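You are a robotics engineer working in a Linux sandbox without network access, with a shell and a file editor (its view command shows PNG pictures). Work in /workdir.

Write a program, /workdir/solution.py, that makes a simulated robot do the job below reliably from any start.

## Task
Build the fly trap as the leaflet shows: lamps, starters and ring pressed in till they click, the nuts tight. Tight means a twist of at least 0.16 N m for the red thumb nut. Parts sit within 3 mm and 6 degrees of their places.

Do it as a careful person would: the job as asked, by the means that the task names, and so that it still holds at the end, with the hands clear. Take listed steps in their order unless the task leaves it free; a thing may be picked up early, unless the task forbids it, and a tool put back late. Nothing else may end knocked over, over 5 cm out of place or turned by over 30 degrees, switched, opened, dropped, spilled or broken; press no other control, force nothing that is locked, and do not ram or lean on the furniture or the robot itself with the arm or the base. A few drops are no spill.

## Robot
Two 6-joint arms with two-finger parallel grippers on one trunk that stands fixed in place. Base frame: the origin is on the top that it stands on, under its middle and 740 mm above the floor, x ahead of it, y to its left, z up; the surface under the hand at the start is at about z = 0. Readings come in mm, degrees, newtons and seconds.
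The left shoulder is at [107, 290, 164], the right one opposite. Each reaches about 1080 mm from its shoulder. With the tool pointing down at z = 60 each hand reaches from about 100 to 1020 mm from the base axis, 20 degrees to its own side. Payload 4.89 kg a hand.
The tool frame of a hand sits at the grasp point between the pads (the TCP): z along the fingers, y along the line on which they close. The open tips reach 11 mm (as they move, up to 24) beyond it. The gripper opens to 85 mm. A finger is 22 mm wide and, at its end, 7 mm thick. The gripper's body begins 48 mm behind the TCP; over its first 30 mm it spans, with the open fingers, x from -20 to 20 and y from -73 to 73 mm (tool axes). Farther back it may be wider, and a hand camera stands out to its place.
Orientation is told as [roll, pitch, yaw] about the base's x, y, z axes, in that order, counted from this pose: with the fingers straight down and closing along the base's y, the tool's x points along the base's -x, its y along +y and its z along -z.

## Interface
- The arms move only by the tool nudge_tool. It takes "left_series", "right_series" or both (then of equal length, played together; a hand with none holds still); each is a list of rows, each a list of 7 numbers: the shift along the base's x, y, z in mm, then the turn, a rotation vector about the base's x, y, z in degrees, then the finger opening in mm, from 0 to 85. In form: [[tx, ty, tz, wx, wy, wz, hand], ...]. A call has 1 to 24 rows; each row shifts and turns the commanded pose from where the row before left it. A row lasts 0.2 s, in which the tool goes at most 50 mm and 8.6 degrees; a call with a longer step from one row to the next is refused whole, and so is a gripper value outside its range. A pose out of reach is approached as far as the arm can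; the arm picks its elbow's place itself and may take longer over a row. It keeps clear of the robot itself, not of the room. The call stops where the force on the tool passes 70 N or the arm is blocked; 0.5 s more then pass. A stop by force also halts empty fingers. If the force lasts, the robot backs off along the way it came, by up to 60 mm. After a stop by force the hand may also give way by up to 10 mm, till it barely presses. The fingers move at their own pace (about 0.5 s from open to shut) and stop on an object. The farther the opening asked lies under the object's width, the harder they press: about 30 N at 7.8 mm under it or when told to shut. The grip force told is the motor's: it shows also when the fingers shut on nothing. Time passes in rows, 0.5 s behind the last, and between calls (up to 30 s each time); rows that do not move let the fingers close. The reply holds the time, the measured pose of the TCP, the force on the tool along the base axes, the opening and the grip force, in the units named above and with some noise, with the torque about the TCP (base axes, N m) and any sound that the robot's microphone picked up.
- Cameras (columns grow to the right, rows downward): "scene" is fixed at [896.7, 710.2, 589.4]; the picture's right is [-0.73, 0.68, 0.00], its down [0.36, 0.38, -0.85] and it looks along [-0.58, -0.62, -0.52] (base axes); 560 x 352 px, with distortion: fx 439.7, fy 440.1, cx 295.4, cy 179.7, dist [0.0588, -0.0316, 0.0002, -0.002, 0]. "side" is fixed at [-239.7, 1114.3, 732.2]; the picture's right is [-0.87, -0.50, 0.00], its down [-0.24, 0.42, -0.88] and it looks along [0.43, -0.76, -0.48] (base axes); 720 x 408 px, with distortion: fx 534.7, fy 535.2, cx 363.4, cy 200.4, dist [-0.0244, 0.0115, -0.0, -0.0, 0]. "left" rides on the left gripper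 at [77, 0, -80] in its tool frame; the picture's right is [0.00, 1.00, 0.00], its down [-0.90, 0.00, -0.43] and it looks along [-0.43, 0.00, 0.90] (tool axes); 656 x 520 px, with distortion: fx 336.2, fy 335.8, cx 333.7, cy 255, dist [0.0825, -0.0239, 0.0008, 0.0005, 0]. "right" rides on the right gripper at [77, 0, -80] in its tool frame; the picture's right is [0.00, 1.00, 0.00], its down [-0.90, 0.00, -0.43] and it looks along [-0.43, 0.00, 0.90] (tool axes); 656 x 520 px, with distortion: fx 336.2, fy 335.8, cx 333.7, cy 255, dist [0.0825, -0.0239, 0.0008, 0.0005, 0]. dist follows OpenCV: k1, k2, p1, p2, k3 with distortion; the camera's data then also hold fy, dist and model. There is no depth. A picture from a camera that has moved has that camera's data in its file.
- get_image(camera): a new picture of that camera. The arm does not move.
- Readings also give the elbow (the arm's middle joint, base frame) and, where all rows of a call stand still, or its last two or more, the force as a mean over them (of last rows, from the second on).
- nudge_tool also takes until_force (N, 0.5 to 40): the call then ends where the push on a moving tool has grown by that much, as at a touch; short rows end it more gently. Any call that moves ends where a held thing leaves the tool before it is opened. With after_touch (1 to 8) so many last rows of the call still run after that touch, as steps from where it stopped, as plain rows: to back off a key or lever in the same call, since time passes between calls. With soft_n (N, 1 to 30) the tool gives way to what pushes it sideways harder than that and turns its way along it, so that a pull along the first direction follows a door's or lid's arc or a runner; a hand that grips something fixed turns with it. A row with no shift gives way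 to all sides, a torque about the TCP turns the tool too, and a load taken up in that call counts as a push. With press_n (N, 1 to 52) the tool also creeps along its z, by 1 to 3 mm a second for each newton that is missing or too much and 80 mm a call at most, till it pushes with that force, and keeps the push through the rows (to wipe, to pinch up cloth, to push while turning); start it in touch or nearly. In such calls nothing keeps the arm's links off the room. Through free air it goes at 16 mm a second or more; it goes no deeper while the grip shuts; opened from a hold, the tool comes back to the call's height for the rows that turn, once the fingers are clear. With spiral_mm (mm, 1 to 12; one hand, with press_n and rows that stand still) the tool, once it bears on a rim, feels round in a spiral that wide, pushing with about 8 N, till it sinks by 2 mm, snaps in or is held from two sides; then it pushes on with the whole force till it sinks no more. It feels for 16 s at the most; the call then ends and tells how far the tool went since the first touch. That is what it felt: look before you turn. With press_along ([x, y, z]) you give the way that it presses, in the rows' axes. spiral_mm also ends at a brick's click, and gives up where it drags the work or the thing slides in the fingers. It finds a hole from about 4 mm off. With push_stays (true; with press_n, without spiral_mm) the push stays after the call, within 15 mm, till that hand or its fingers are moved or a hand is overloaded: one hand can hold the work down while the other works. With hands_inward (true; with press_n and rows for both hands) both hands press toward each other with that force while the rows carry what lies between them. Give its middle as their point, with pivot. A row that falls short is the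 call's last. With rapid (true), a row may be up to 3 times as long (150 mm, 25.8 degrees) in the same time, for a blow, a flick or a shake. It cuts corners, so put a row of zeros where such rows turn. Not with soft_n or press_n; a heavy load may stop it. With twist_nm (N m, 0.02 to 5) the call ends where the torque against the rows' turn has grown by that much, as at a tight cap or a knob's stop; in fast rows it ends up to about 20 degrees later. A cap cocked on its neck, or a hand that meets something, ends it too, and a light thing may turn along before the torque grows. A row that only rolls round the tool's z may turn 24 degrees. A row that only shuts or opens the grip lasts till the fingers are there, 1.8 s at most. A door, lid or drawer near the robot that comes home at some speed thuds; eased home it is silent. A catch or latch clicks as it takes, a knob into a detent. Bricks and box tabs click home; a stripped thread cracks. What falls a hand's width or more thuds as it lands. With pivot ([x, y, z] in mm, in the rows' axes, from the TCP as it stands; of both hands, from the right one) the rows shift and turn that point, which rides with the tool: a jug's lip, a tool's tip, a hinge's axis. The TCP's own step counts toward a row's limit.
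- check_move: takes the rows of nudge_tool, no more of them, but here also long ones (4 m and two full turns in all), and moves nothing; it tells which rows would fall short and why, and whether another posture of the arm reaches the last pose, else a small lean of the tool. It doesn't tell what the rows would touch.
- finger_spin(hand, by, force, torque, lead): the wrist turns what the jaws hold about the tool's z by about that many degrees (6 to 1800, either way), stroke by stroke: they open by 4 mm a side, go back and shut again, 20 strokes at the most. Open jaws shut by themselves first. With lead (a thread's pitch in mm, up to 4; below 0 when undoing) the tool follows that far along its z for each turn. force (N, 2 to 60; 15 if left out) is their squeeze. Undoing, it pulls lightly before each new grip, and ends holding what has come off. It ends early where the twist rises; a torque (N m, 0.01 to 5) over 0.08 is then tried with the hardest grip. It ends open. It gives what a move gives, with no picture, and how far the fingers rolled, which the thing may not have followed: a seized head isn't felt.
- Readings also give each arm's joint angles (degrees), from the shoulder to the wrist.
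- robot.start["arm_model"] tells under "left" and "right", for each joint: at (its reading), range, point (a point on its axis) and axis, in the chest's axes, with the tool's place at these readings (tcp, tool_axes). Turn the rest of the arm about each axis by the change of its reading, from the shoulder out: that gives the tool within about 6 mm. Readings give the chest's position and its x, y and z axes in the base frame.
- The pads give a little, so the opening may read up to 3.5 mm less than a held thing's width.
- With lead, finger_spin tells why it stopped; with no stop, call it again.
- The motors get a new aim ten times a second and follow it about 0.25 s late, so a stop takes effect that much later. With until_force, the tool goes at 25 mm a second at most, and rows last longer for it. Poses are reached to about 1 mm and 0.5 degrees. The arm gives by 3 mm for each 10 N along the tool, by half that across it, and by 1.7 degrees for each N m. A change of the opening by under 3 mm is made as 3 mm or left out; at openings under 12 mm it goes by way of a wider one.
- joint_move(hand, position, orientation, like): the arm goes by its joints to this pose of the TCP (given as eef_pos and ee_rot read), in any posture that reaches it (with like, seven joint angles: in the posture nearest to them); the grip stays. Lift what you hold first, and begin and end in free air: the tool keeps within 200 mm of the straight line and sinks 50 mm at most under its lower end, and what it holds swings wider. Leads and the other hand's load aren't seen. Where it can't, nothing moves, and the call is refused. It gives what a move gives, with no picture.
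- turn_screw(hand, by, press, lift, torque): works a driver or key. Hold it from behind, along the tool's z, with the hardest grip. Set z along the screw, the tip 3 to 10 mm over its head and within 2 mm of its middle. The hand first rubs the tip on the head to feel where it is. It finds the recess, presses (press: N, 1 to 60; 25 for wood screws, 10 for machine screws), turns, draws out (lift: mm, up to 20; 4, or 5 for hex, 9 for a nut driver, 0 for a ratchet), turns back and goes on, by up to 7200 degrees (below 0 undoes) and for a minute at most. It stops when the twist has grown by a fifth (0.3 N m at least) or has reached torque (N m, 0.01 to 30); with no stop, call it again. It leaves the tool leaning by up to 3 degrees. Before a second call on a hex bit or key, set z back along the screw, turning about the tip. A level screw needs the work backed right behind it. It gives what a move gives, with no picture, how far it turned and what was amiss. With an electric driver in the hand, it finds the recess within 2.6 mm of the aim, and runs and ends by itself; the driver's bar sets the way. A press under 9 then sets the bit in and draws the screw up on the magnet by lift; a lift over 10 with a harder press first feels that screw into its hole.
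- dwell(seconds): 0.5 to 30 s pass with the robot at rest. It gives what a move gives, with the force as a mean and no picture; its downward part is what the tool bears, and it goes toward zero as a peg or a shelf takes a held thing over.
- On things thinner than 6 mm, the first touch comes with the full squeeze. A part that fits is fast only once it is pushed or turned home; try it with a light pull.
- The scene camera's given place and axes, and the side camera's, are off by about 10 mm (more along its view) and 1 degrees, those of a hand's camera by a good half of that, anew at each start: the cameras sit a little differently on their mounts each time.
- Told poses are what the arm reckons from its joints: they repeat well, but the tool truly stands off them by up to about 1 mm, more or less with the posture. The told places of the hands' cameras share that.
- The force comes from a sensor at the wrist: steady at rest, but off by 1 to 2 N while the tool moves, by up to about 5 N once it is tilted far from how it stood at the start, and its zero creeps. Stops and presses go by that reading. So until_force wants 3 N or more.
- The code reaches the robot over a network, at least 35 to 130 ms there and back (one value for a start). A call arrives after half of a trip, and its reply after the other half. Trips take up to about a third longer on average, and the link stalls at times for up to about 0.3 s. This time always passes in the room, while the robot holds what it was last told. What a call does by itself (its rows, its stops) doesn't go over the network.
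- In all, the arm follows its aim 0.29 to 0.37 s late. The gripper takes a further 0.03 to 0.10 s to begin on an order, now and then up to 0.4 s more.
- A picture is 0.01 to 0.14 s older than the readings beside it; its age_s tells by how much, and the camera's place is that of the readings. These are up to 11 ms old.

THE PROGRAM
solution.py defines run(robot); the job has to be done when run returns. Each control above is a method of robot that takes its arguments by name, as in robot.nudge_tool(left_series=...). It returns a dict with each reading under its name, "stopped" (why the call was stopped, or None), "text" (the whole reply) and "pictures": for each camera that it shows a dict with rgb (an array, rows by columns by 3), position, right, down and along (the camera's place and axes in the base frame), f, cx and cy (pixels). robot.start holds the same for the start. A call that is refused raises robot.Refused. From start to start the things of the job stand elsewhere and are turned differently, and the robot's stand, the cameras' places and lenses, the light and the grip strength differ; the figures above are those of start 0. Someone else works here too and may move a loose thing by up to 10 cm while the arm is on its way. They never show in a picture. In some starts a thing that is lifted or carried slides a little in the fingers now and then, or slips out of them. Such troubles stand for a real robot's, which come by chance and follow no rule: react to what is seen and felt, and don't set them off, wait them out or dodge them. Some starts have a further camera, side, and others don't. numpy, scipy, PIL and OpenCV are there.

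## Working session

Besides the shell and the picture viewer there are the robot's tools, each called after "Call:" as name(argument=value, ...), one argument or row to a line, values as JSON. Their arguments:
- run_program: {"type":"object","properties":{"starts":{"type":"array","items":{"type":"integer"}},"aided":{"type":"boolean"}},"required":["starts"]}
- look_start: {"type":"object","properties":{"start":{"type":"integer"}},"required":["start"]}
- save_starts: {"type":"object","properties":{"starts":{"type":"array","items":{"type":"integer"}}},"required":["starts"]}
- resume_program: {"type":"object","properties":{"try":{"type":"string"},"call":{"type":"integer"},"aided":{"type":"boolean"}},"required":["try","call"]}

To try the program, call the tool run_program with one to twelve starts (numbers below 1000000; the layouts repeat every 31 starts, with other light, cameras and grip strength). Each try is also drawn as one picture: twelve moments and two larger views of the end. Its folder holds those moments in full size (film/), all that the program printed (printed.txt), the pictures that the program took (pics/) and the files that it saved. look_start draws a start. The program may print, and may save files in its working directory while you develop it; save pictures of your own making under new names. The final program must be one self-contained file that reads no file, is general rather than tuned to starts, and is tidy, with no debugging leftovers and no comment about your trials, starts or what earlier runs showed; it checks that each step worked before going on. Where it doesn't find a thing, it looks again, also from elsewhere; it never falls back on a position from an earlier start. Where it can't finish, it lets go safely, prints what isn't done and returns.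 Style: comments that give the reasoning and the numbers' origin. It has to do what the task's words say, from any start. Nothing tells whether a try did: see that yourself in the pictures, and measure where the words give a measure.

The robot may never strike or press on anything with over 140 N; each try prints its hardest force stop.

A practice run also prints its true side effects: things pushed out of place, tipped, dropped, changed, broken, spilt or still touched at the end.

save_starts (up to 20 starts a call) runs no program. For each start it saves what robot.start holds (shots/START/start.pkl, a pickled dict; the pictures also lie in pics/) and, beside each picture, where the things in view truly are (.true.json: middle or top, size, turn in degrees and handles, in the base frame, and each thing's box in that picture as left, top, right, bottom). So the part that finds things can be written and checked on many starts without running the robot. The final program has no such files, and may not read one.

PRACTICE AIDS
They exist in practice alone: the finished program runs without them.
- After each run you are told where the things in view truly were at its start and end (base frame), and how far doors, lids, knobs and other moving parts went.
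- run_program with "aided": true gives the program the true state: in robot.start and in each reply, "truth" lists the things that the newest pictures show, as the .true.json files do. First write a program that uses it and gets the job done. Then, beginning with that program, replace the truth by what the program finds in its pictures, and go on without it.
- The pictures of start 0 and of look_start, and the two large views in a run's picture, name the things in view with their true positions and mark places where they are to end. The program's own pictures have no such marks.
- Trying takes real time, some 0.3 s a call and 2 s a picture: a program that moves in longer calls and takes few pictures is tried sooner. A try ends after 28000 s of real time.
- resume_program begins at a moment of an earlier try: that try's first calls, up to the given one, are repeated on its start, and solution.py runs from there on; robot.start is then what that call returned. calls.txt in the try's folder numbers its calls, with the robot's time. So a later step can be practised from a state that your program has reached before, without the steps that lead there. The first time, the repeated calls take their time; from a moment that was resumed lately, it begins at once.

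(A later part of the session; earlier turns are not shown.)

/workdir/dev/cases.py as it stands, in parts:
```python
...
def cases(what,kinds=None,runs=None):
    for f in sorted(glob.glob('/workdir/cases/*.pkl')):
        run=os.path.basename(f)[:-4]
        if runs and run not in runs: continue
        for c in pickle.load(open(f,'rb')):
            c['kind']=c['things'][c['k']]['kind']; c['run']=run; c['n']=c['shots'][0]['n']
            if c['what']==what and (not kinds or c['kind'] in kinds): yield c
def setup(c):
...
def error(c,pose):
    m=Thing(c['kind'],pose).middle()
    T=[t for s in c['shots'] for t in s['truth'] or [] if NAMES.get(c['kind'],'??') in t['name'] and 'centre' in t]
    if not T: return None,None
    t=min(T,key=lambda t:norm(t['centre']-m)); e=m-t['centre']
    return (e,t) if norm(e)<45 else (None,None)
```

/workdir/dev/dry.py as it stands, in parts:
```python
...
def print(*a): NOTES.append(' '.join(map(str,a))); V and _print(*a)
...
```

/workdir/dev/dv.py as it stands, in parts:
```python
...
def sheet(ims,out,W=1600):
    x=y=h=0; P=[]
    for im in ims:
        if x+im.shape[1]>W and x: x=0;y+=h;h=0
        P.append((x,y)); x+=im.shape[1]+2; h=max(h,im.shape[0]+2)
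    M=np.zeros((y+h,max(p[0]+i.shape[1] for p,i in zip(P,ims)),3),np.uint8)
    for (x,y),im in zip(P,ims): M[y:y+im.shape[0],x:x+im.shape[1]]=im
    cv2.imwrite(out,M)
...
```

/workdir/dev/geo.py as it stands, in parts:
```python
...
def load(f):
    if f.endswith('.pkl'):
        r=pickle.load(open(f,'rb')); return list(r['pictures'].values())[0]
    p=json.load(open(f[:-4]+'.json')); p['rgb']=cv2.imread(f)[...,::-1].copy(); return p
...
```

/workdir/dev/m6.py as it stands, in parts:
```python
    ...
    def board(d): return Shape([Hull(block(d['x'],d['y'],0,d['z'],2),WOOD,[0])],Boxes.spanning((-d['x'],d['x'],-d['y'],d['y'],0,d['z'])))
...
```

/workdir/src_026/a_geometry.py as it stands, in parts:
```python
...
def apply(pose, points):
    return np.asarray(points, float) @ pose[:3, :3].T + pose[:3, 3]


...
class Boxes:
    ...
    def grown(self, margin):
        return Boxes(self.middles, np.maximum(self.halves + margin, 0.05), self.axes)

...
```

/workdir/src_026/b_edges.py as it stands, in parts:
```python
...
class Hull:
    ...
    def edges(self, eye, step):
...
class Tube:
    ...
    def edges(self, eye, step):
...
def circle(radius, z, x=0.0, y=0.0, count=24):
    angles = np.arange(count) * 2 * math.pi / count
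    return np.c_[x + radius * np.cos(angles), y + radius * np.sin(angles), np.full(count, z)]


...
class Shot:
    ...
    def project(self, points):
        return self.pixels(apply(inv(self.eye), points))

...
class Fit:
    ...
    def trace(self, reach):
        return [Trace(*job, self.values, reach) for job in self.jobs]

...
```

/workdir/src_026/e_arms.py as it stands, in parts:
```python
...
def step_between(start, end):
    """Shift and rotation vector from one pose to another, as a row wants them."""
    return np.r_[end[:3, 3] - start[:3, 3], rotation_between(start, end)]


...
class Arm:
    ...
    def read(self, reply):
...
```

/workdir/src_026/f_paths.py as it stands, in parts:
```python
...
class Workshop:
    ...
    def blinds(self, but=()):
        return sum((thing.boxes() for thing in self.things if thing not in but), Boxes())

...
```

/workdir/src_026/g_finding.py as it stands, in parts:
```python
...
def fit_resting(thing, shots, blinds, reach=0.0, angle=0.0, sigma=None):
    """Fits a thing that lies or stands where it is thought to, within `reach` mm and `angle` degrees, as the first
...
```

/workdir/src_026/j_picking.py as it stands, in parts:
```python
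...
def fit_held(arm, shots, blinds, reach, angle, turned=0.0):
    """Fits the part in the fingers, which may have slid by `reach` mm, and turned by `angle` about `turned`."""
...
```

```bash
cd /workdir && cat > /tmp/e3.py <<'E'
import pickle,numpy as np
from collections import defaultdict
np.set_printoptions(precision=2,suppress=True,linewidth=170)
norm=np.linalg.norm
R=pickle.load(open('tmp/h1.pkl','rb'))+pickle.load(open('tmp/h2.pkl','rb'))
G=defaultdict(list)
for run,n,kind,caller,H in R:
    h0=H[0]
    if kind=='ring':
        b=max(H[1:],key=lambda h:h[3])
        print('ring',run[4:],n,caller,'stay %.2f %.2f n%d slid %.0f'%(h0[2],h0[3],h0[4],h0[6]),np.array(h0[7]),' best',b[:2],'%.2f %.2f n%d slid %.0f'%(b[2],b[3],b[4],b[6])); continue
    if h0[5] is None: continue
    bad=[h for h in H[1:] if h[5] is None or norm(h[5])>4]; good=[h for h in H[1:] if h[5] is not None and norm(h[5])<3]
    if norm(h0[5])<3:
        b=max(bad,key=lambda h:h[3]) if bad else (0,0,0,0)
        G[kind,caller].append((h0[2],h0[3],b[2]-h0[2],b[3]/h0[3]))
    else:
        g=max(good,key=lambda h:h[3]) if good else None; b=max(bad,key=lambda h:h[3])
        print(run[4:],n,kind,'stay %.2f %.2f n%d'%(h0[2:5]),h0[5].round(),' good',g and (g[:2],round(g[2],2),round(g[3],2),g[4]),' bad',(b[:2],round(b[2],2),round(b[3],2),b[4]))
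for k,v in G.items():
    v=np.array(v); print(k,len(v),'share min/5%/med',np.percentile(v[:,0],[0,5,50]),'merit',np.percentile(v[:,1],[0,5,50]),'bad-stay share max',np.percentile(v[:,2],[50,100]),'merit ratio',np.percentile(v[:,3],[50,100]))
E
python /tmp/e3.py
```

```text
ring start1 839 hand_over stay 0.49 0.39 n144 slid 10 [0.56 0.46]  best (0, 0) 0.54 0.43 n144 slid 12
ring start1 854 line_up stay 0.50 0.38 n50 slid 3 [1.   0.38]  best (0, 0) 0.54 0.42 n50 slid 4
ring start1 859 line_up stay 0.54 0.41 n46 slid 1 [0.7 0.5]  best (0, 0) 0.53 0.43 n45 slid 9
start11 830 narrow grille stay 0.58 0.49 n273 [20.  0.  1.]  good None  bad ((9, 0), np.float64(0.65), np.float64(0.56), 271)
start11 835 narrow grille stay 0.37 0.31 n284 [22.  0. -1.]  good None  bad ((9, 12), np.float64(0.58), np.float64(0.48), 311)
start11 845 narrow grille stay 0.62 0.53 n320 [21. -0. -0.]  good None  bad ((0, 0), np.float64(0.62), np.float64(0.53), 320)
start11 850 narrow grille stay 0.48 0.42 n345 [19.  0. -2.]  good None  bad ((0, 12), np.float64(0.57), np.float64(0.48), 352)
start11 855 narrow grille stay 0.25 0.21 n345 [26.  0. -8.]  good None  bad ((0, 12), np.float64(0.44), np.float64(0.38), 369)
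ring start11 1087 hand_over stay 0.44 0.32 n96 slid 11 [0.46 0.43]  best (0, 12) 0.46 0.34 n81 slid 50
ring start11 1113 hand_over stay 0.82 0.68 n244 slid 3 [0.93 0.52]  best (0, 0) 0.82 0.68 n244 slid 4
ring start11 1129 line_up stay 0.67 0.46 n42 slid 1 [1.   0.65]  best (0, 0) 0.68 0.48 n44 slid 3
ring start11 1134 line_up stay 0.49 0.37 n43 slid 1 [0.25 0.51]  best (0, 0) 0.55 0.43 n42 slid 9
ring start11 1174 line_up stay 0.65 0.47 n46 slid 1 [1.   0.62]  best (0, 0) 0.51 0.39 n45 slid 6
ring start11 1179 line_up stay 0.47 0.36 n43 slid 2 [0.   0.51]  best (0, 0) 0.43 0.36 n44 slid 3
start3 537 wide grille stay 0.63 0.52 n340 [ -0. -11.  -0.]  good ((0, 0), np.float64(0.73), np.float64(0.61), 357)  bad ((9, 12), np.float64(0.48), np.float64(0.4), 356)
start3 542 wide grille stay 0.52 0.43 n361 [  0. -15.  -2.]  good None  bad ((0, 12), np.float64(0.66), np.float64(0.54), 367)
start3 615 narrow grille stay 0.63 0.51 n272 [20. -0.  0.]  good None  bad ((9, 0), np.float64(0.65), np.float64(0.52), 270)
start3 620 narrow grille stay 0.47 0.39 n288 [21.  1. -2.]  good None  bad ((9, 12), np.float64(0.6), np.float64(0.5), 308)
start3 630 narrow grille stay 0.55 0.45 n315 [20.  0. -0.]  good None  bad ((0, 0), np.float64(0.55), np.float64(0.45), 313)
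start3 635 narrow grille stay 0.41 0.36 n338 [21.  1. -1.]  good None  bad ((0, 12), np.float64(0.56), np.float64(0.46), 355)
start3 645 narrow grille stay 0.53 0.44 n368 [21. -0. -0.]  good None  bad ((0, 0), np.float64(0.53), np.float64(0.44), 368)
start3 650 narrow grille stay 0.50 0.40 n366 [20.  0. -2.]  good None  bad ((0, 0), np.float64(0.57), np.float64(0.45), 362)
start3 655 narrow grille stay 0.14 0.10 n364 [29.  0. -7.]  good None  bad ((0, 12), np.float64(0.5), np.float64(0.41), 347)
start3 664 narrow grille stay 0.48 0.39 n361 [18.  1.  3.]  good None  bad ((0, 0), np.float64(0.48), np.float64(0.39), 361)
start3 669 narrow grille stay 0.32 0.24 n338 [28.  1. -1.]  good None  bad ((0, 12), np.float64(0.5), np.float64(0.38), 353)
ring start3 915 hand_over stay 0.43 0.34 n101 slid 6 [0.65 0.33]  best (0, 0) 0.45 0.36 n100 slid 7
ring start3 940 hand_over stay 0.65 0.52 n100 slid 6 [0.76 0.6 ]  best (0, 0) 0.66 0.54 n100 slid 8
ring start3 955 line_up stay 0.51 0.39 n47 slid 1 [1.   0.42]  best (0, 0) 0.58 0.43 n45 slid 4
ring start3 960 line_up stay 0.41 0.32 n41 slid 1 [0.   0.46]  best (0, 0) 0.55 0.43 n40 slid 11
ring start3 969 line_up stay 0.53 0.40 n45 slid 1 [1.   0.46]  best (0, 0) 0.60 0.44 n47 slid 6
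ring start3 974 line_up stay 0.39 0.30 n46 slid 1 [0.14 0.44]  best (0, 0) 0.54 0.41 n41 slid 9
ring start3 983 line_up stay 0.54 0.39 n46 slid 3 [1.   0.46]  best (0, 0) 0.47 0.35 n47 slid 2
ring start3 988 line_up stay 0.43 0.35 n46 slid 2 [0.14 0.49]  best (0, 0) 0.49 0.35 n43 slid 2
ring start3 997 line_up stay 0.59 0.42 n46 slid 1 [1.   0.51]  best (0, 0) 0.49 0.37 n47 slid 2
ring start3 1002 line_up stay 0.49 0.34 n43 slid 1 [0.2  0.53]  best (0, 0) 0.42 0.32 n40 slid 7
start4 572 narrow grille stay 0.62 0.52 n286 [20.  0. -0.]  good ((0, 24), np.float64(0.28), np.float64(0.23), 398)  bad ((0, 0), np.float64(0.61), np.float64(0.52), 287)
start7 387 post stay 0.38 0.28 n339 [-3. -0. 18.]  good ((18, 0), np.float64(0.67), np.float64(0.44), 303)  bad ((27, -12), np.float64(0.46), np.float64(0.33), 257)
start7 395 post stay 0.43 0.32 n291 [-1. -0. 15.]  good ((18, 0), np.float64(0.61), np.float64(0.45), 293)  bad ((0, 0), np.float64(0.5), np.float64(0.36), 296)
start7 403 post stay 0.33 0.26 n282 [ 0. -0. 16.]  good ((27, 0), np.float64(0.58), np.float64(0.43), 295)  bad ((9, 0), np.float64(0.48), np.float64(0.35), 298)
start7 408 post stay 0.51 0.38 n299 [ 1.  0. 17.]  good ((9, 0), np.float64(0.58), np.float64(0.43), 292)  bad ((0, 0), np.float64(0.47), np.float64(0.35), 299)
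start7 449 post stay 0.46 0.35 n293 [-2. -0. 13.]  good ((9, 0), np.float64(0.63), np.float64(0.47), 291)  bad ((0, 0), np.float64(0.46), np.float64(0.35), 293)
ring start7 902 hand_over stay 0.52 0.43 n83 slid 3 [0.   0.64]  best (0, 0) 0.50 0.40 n84 slid 9
ring start7 917 line_up stay 0.59 0.45 n44 slid 2 [1.   0.55]  best (0, 0) 0.58 0.44 n43 slid 3
ring start7 922 line_up stay 0.66 0.53 n41 slid 2 [0.25 0.7 ]  best (0, 0) 0.63 0.51 n41 slid 3
ring start10 873 hand_over stay 0.76 0.61 n287 slid 7 [0.92 0.49]  best (0, 0) 0.78 0.63 n287 slid 10
ring start10 889 line_up stay 0.50 0.39 n46 slid 1 [1.   0.42]  best (0, 0) 0.47 0.39 n47 slid 2
ring start10 894 line_up stay 0.41 0.32 n44 slid 1 [0.12 0.47]  best (0, 0) 0.49 0.38 n43 slid 7
ring start10 903 line_up stay 0.51 0.39 n49 slid 2 [1.   0.38]  best (0, 0) 0.51 0.39 n49 slid 3
ring start10 908 line_up stay 0.40 0.35 n45 slid 1 [0.1  0.49]  best (0, 0) 0.40 0.34 n42 slid 6
ring start10 917 line_up stay 0.72 0.53 n46 slid 1 [1.   0.64]  best (0, 0) 0.70 0.51 n46 slid 1
ring start10 922 line_up stay 0.39 0.32 n46 slid 1 [0.  0.5]  best (0, 0) 0.42 0.32 n43 slid 1
ring start10 931 line_up stay 0.55 0.43 n47 slid 1 [1.   0.43]  best (0, 0) 0.62 0.52 n48 slid 2
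ring start10 936 line_up stay 0.60 0.44 n45 slid 2 [0.6 0.6]  best (0, 0) 0.50 0.40 n42 slid 6
start13 593 wide grille stay 0.54 0.44 n349 [0. 0. 3.]  good ((9, 0), np.float64(0.74), np.float64(0.61), 345)  bad ((18, -12), np.float64(0.46), np.float64(0.38), 351)
start13 598 wide grille stay 0.65 0.54 n353 [-0. -3.  1.]  good ((0, 0), np.float64(0.66), np.float64(0.56), 357)  bad ((0, 12), np.float64(0.43), np.float64(0.37), 348)
ring start13 854 hand_over stay 0.76 0.61 n100 slid 7 [0.91 0.69]  best (0, 0) 0.74 0.59 n100 slid 8
ring start13 869 line_up stay 0.57 0.40 n46 slid 5 [1.   0.51]  best (0, 0) 0.67 0.46 n46 slid 10
ring start13 874 line_up stay 0.70 0.58 n47 slid 1 [0.29 0.78]  best (0, 0) 0.72 0.58 n47 slid 1
ring start5 815 hand_over stay 0.48 0.40 n100 slid 5 [0.73 0.36]  best (9, 0) 0.52 0.42 n92 slid 6
ring start5 831 line_up stay 0.63 0.49 n46 slid 1 [1.   0.55]  best (0, 0) 0.60 0.48 n45 slid 4
ring start5 836 line_up stay 0.43 0.34 n44 slid 1 [0.29 0.46]  best (0, 0) 0.60 0.48 n40 slid 11
ring start5 845 line_up stay 0.61 0.46 n46 slid 1 [1.   0.53]  best (0, 0) 0.60 0.45 n45 slid 3
ring start5 850 line_up stay 0.50 0.40 n44 slid 1 [0.29 0.54]  best (0, 0) 0.59 0.46 n41 slid 12
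ring start6 805 hand_over stay 0.51 0.40 n139 slid 4 [0.73 0.44]  best (0, 0) 0.54 0.42 n138 slid 6
ring start6 818 line_up stay 0.57 0.42 n46 slid 4 [1.   0.51]  best (0, 0) 0.53 0.40 n49 slid 6
ring start6 823 line_up stay 0.60 0.46 n43 slid 1 [0.29 0.67]  best (0, 0) 0.57 0.44 n44 slid 2
ring start8 841 hand_over stay 0.60 0.48 n100 slid 1 [0.72 0.54]  best (9, 0) 0.62 0.50 n100 slid 3
ring start8 856 line_up stay 0.53 0.39 n49 slid 4 [1.   0.44]  best (0, 0) 0.56 0.40 n48 slid 6
ring start8 861 line_up stay 0.46 0.34 n46 slid 3 [0.   0.55]  best (0, 0) 0.46 0.34 n46 slid 6
ring start8 900 line_up stay 0.54 0.42 n48 slid 0 [1.   0.45]  best (0, 0) 0.54 0.42 n48 slid 0
ring start8 905 line_up stay 0.52 0.39 n46 slid 3 [0.25 0.58]  best (0, 0) 0.50 0.38 n46 slid 4
ring start8 945 line_up stay 0.48 0.36 n50 slid 1 [1.   0.38]  best (0, 0) 0.50 0.36 n48 slid 2
ring start8 950 line_up stay 0.48 0.36 n46 slid 2 [0.   0.58]  best (0, -12) 0.51 0.41 n45 slid 53
ring start8 990 line_up stay 0.49 0.37 n49 slid 1 [1.  0.4]  best (0, 0) 0.45 0.37 n51 slid 7
ring start8 995 line_up stay 0.41 0.32 n49 slid 1 [0.   0.51]  best (0, -12) 0.60 0.44 n40 slid 59
ring start8 1004 line_up stay 0.62 0.43 n47 slid 2 [1.   0.55]  best (0, 0) 0.54 0.38 n46 slid 6
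ring start8 1009 line_up stay 0.46 0.35 n46 slid 2 [0.14 0.51]  best (0, -12) 0.57 0.44 n40 slid 57
ring start8 1049 line_up stay 0.65 0.47 n49 slid 3 [1.  0.6]  best (0, 0) 0.65 0.47 n48 slid 5
ring start8 1054 line_up stay 0.43 0.32 n47 slid 1 [0.  0.5]  best (0, -12) 0.55 0.42 n40 slid 57
ring start8 1065 line_up stay 0.23 0.16 n40 slid 2 [1.   0.21]  best (0, -24) 0.37 0.24 n59 slid 136
ring start8 1073 line_up stay 0.46 0.28 n39 slid 1 [1.   0.45]  best (0, 12) 0.38 0.22 n45 slid 62
ring start8 1078 line_up stay 0.63 0.44 n35 slid 0 [0.   0.65]  best (0, 0) 0.66 0.47 n35 slid 1
ring start9 839 hand_over stay 0.67 0.54 n285 slid 8 [0.8  0.45]  best (9, 0) 0.71 0.59 n287 slid 12
ring start9 855 line_up stay 0.51 0.36 n45 slid 1 [1.   0.48]  best (0, 0) 0.58 0.39 n43 slid 3
ring start9 860 line_up stay 0.41 0.32 n44 slid 0 [0.4  0.41]  best (0, 0) 0.52 0.38 n44 slid 9
ring start9 865 line_up stay 0.53 0.41 n45 slid 1 [0.2  0.57]  best (0, 0) 0.55 0.42 n44 slid 1
('tray', 'line_up') 25 share min/5%/med [0.77 0.81 0.92] merit [0.52 0.54 0.65] bad-stay share max [-0.56 -0.35] merit ratio [0.41 0.57]
('lamp', 'hand_over') 24 share min/5%/med [0.55 0.64 0.71] merit [0.33 0.34 0.42] bad-stay share max [-0.2 -0. ] merit ratio [0.74 0.94]
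('lamp', 'line_up') 48 share min/5%/med [0.64 0.66 0.75] merit [0.37 0.38 0.44] bad-stay share max [-0.28 -0.11] merit ratio [0.63 0.82]
('starter', 'hand_over') 24 share min/5%/med [0.79 0.82 0.9 ] merit [0.5  0.52 0.58] bad-stay share max [-0.58 -0.46] merit ratio [0.36 0.49]
('starter', 'line_up') 48 share min/5%/med [0.62 0.75 0.88] merit [0.33 0.41 0.48] bad-stay share max [-0.38 -0.16] merit ratio [0.55 0.81]
('card', 'line_up') 24 share min/5%/med [0.58 0.58 0.74] merit [0.29 0.3  0.36] bad-stay share max [-0.25 -0.06] merit ratio [0.68 0.91]
('post', 'line_up') 94 share min/5%/med [0.52 0.59 0.73] merit [0.34 0.4  0.51] bad-stay share max [-0.22 -0.01] merit ratio [0.68 0.96]
('wide grille', 'line_up') 46 share min/5%/med [0.6  0.63 0.74] merit [0.51 0.52 0.61] bad-stay share max [-0.26  0.06] merit ratio [0.63 1.04]
('narrow grille', 'line_up') 49 share min/5%/med [0.57 0.6  0.79] merit [0.48 0.49 0.63] bad-stay share max [-0.16 -0.  ] merit ratio [0.79 0.97]
('roof', 'line_up') 24 share min/5%/med [0.57 0.73 0.82] merit [0.44 0.54 0.64] bad-stay share max [-0.57 -0.23] merit ratio [0.33 0.61]
('nut', 'line_up') 24 share min/5%/med [0.46 0.56 0.86] merit [0.25 0.3  0.53] bad-stay share max [-0.42 -0.05] merit ratio [0.49 0.72]
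```

```bash
cd /workdir && cat > /tmp/e4.py <<'E'
exec(open('/workdir/dev/cases.py').read())
ims=[]
want={('026_start10',873),('026_start10',889),('026_start10',894),('026_start3',915),('026_start5',815)}
for c in cases('grip',['ring']):
    if (c['run'],c['n']) in want:
        shop,thing,arm,shots=setup(c); fit=fit_held(arm,shots,shop.blinds([thing]),4,4)
        for k,s in enumerate(shots):
            t=fit.trace(2.0)[k]; at,w=t.edges(1.3)
            m=s.project(apply(c['tool']@fit.grip,[(0,0,22)]))[0]; r=int(45*336/norm(s.eye[:3,3]-c['tool'][:3,3])); z=300/(2*r)
            A=np.array([[z,0,-(m[0]-r)*z],[0,z,-(m[1]-r)*z]])
            im=cv2.warpAffine(np.clip(s.rgb**0.6*130,0,255).astype(np.uint8)[...,::-1],A,(300,300),flags=cv2.INTER_CUBIC)
            for p,o,ww in zip(t.start,at,w):
                q=(A@np.r_[p,1])*8; cv2.circle(im,(int(q[0]),int(q[1])),9,(0,255,0) if abs(o)<1 and ww>0.25 else (0,0,255),-1,cv2.LINE_AA,3)
            cv2.putText(im,f"{c['run'][9:]} {s.n}",(3,12),0,0.45,(0,255,255)); ims.append(im)
sheet(ims,'/workdir/tmp/a.png',1220)
E
python /tmp/e4.py
```

```text
(no output)
```

View /workdir/tmp/a.png

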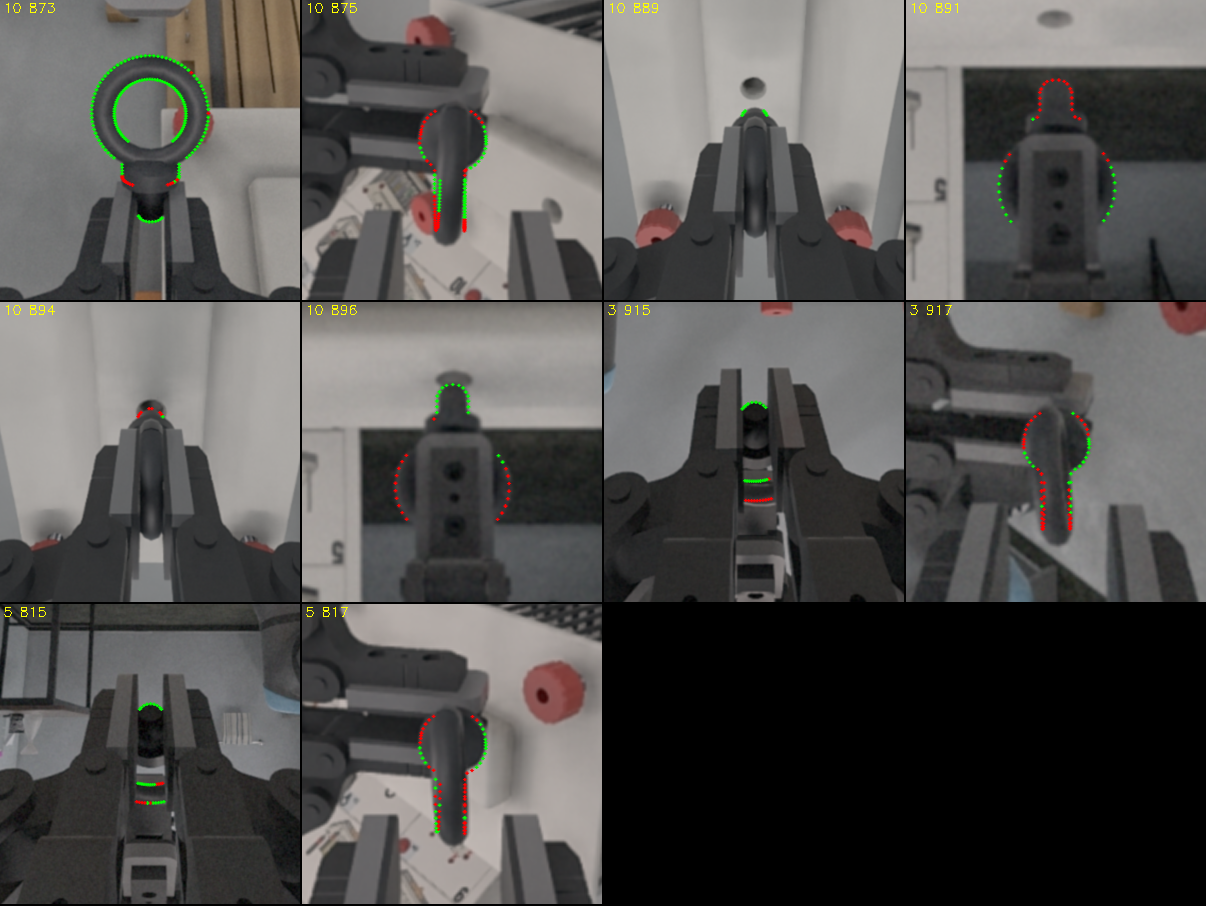

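```bash
cd /workdir && cat > /tmp/e5.py <<'E'
import pickle,numpy as np
norm=np.linalg.norm
R=pickle.load(open('tmp/h1.pkl','rb'))+pickle.load(open('tmp/h2.pkl','rb'))
for pen in (0.15,0.25):
  print('pen',pen)
  ev=lambda h:h[4]*(h[3]-pen)
  rows=[]
  for run,n,kind,caller,H in R:
    b=max(H[1:],key=ev); gain=ev(b)-ev(H[0]); need=6+0.02*H[0][4]
    if gain>0.6*need: print('  ',run[4:],n,kind,b[:2],'gain %.0f need %.0f'%(gain,need),'err',*[None if h[5] is None else round(norm(h[5]),1) for h in (H[0],b)],'slid %.0f'%b[6]) if 'narrow' not in kind else 0
E
python /tmp/e5.py; cat > /tmp/e6.py <<'E'
exec(open('/workdir/dev/cases.py').read())
from collections import defaultdict
G=defaultdict(list)
for c in cases('look',['card','post','wide grille','narrow grille']):
    shop,thing,arm,shots=setup(c); board=thing.support
    if not board: print('no support',c['run'],c['n']); continue
    b0=board.pose
    f=fit_resting(board,shots,shop.blinds([board]).grown(-0.5),5,3); d=step_between(b0,board.pose)
    board.pose=b0
    p0=thing.pose
    g=fit_resting(thing,shots,shop.blinds([thing]),sigma=(1.5,1.5,0.4,0.15,0.15,1.5)); e,_=error(c,thing.pose)
    thing.pose=p0
    g2=fit_resting(thing,shots,shop.blinds([thing]),2,1,sigma=(1.5,1.5,0.4,0.15,0.15,1.5)); e2,_=error(c,thing.pose)
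    G[c['kind']].append((f.share,f.count,norm(d[:3]),abs(d[5]),g.share,norm(e),g2.share,norm(e2)))
    if norm(e)>2.5 or norm(e2)>2.5 or f.share<0.45 or norm(d[:3])>3: print(c['run'],c['n'],c['kind'],c['caller'],np.array(G[c['kind']][-1]))
for k,v in G.items(): print(k,len(v)); print(np.percentile(v,[0,50,100],axis=0))
E
python /tmp/e6.py
```

```text
pen 0.15
   start1 839 ring (0, 0) gain 6 need 9 err None None slid 12
   start11 733 wide grille (9, -12) gain 9 need 13 err 0.8 1.0 slid 2
   start2 186 lamp (0, 0) gain 17 need 11 err 2.0 1.1 slid 6
   start3 537 wide grille (0, 0) gain 36 need 13 err 10.9 0.6 slid 7
   start3 542 wide grille (0, 12) gain 43 need 13 err 15.5 13.1 slid 35
   start3 551 wide grille (9, 0) gain 32 need 14 err 1.1 0.9 slid 2
   start3 960 ring (0, 24) gain 5 need 7 err None None slid 134
   start7 387 post (18, 0) gain 46 need 13 err 18.2 1.1 slid 20
   start7 395 post (18, 0) gain 39 need 12 err 15.2 1.3 slid 21
   start7 403 post (27, 0) gain 53 need 12 err 15.8 2.3 slid 21
   start7 408 post (9, 0) gain 15 need 12 err 17.0 0.6 slid 15
   start7 449 post (9, 0) gain 34 need 12 err 13.1 1.8 slid 15
   start7 742 roof (0, 0) gain 36 need 18 err 0.7 1.0 slid 1
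   start10 894 ring (0, 24) gain 8 need 7 err None None slid 134
   start10 908 ring (0, 24) gain 5 need 7 err None None slid 136
   start10 931 ring (0, 0) gain 5 need 7 err None None slid 2
   start13 593 wide grille (9, 0) gain 58 need 13 err 3.0 2.0 slid 7
   start5 370 post (0, 0) gain 12 need 12 err 0.8 0.9 slid 2
   start5 506 wide grille (0, 0) gain 16 need 12 err 1.2 1.0 slid 2
   start5 836 ring (0, 0) gain 5 need 7 err None None slid 11
   start6 363 post (0, 0) gain 7 need 12 err 0.5 1.4 slid 2
   start6 500 wide grille (18, 0) gain 18 need 13 err 0.4 17.0 slid 18
   start8 364 card (0, 0) gain 18 need 12 err 1.0 0.9 slid 2
   start8 369 card (0, 0) gain 16 need 12 err 1.3 1.3 slid 0
   start8 544 wide grille (9, -12) gain 8 need 13 err 0.6 0.9 slid 4
   start8 1065 ring (0, -24) gain 5 need 7 err None None slid 136
   start9 383 card (0, 0) gain 11 need 13 err 1.2 1.2 slid 3
   start9 839 ring (9, 0) gain 13 need 12 err None None slid 12
pen 0.25
   start1 839 ring (0, 0) gain 6 need 9 err None None slid 12
   start11 733 wide grille (9, -12) gain 9 need 13 err 0.8 1.0 slid 2
   start2 186 lamp (0, 0) gain 18 need 11 err 2.0 1.1 slid 6
   start3 537 wide grille (0, 0) gain 34 need 13 err 10.9 0.6 slid 7
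   start3 542 wide grille (0, 12) gain 43 need 13 err 15.5 13.1 slid 35
   start3 551 wide grille (9, 0) gain 31 need 14 err 1.1 0.9 slid 2
   start3 960 ring (0, 0) gain 4 need 7 err None None slid 11
   start7 387 post (18, 0) gain 50 need 13 err 18.2 1.1 slid 20
   start7 395 post (18, 0) gain 38 need 12 err 15.2 1.3 slid 21
   start7 403 post (27, 0) gain 52 need 12 err 15.8 2.3 slid 21
   start7 408 post (9, 0) gain 16 need 12 err 17.0 0.6 slid 15
   start7 449 post (9, 0) gain 35 need 12 err 13.1 1.8 slid 15
   start7 742 roof (0, 0) gain 36 need 18 err 0.7 1.0 slid 1
   start10 894 ring (0, 24) gain 5 need 7 err None None slid 134
   start10 931 ring (0, 0) gain 5 need 7 err None None slid 2
   start13 593 wide grille (9, 0) gain 59 need 13 err 3.0 2.0 slid 7
   start5 370 post (0, 0) gain 12 need 12 err 0.8 0.9 slid 2
   start5 506 wide grille (0, 0) gain 16 need 12 err 1.2 1.0 slid 2
   start5 836 ring (0, 0) gain 5 need 7 err None None slid 11
   start6 500 wide grille (18, 0) gain 16 need 13 err 0.4 17.0 slid 18
   start8 364 card (0, 0) gain 19 need 12 err 1.0 0.9 slid 2
   start8 369 card (0, 0) gain 16 need 12 err 1.3 1.3 slid 0
   start8 544 wide grille (9, -12) gain 8 need 13 err 0.6 0.9 slid 4
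   start8 995 ring (0, -12) gain 4 need 7 err None None slid 59
   start9 383 card (0, 0) gain 11 need 13 err 1.2 1.2 slid 3
   start9 839 ring (9, 0) gain 13 need 12 err None None slid 12
card 12
[[  0.85  38.     0.25   0.01   0.82   0.26   0.82   0.26]
 [  0.94 102.     0.45   0.15   1.     0.59   1.     0.59]
 [  0.99 114.     1.24   0.47   1.     1.21   1.     1.21]]
post 50
[[  0.58 120.     0.19   0.     0.65   0.14   0.65   0.14]
 [  0.97 187.5    0.7    0.1    0.79   0.43   0.79   0.43]
 [  1.   243.     1.74   0.35   0.93   1.26   0.93   1.26]]
wide grille 26
[[  0.86  38.     0.23   0.     0.88   0.17   0.88   0.17]
 [  0.92 117.     0.73   0.05   0.99   0.73   0.99   0.72]
 [  1.   213.     1.54   0.48   1.     1.85   1.     1.84]]
narrow grille 24
[[  0.64 204.     0.32   0.     0.64   0.2    0.64   0.2 ]
 [  0.99 219.5    0.85   0.06   0.98   0.67   0.98   0.67]
 [  1.   259.     1.25   0.18   1.     1.78   1.     1.78]]
```

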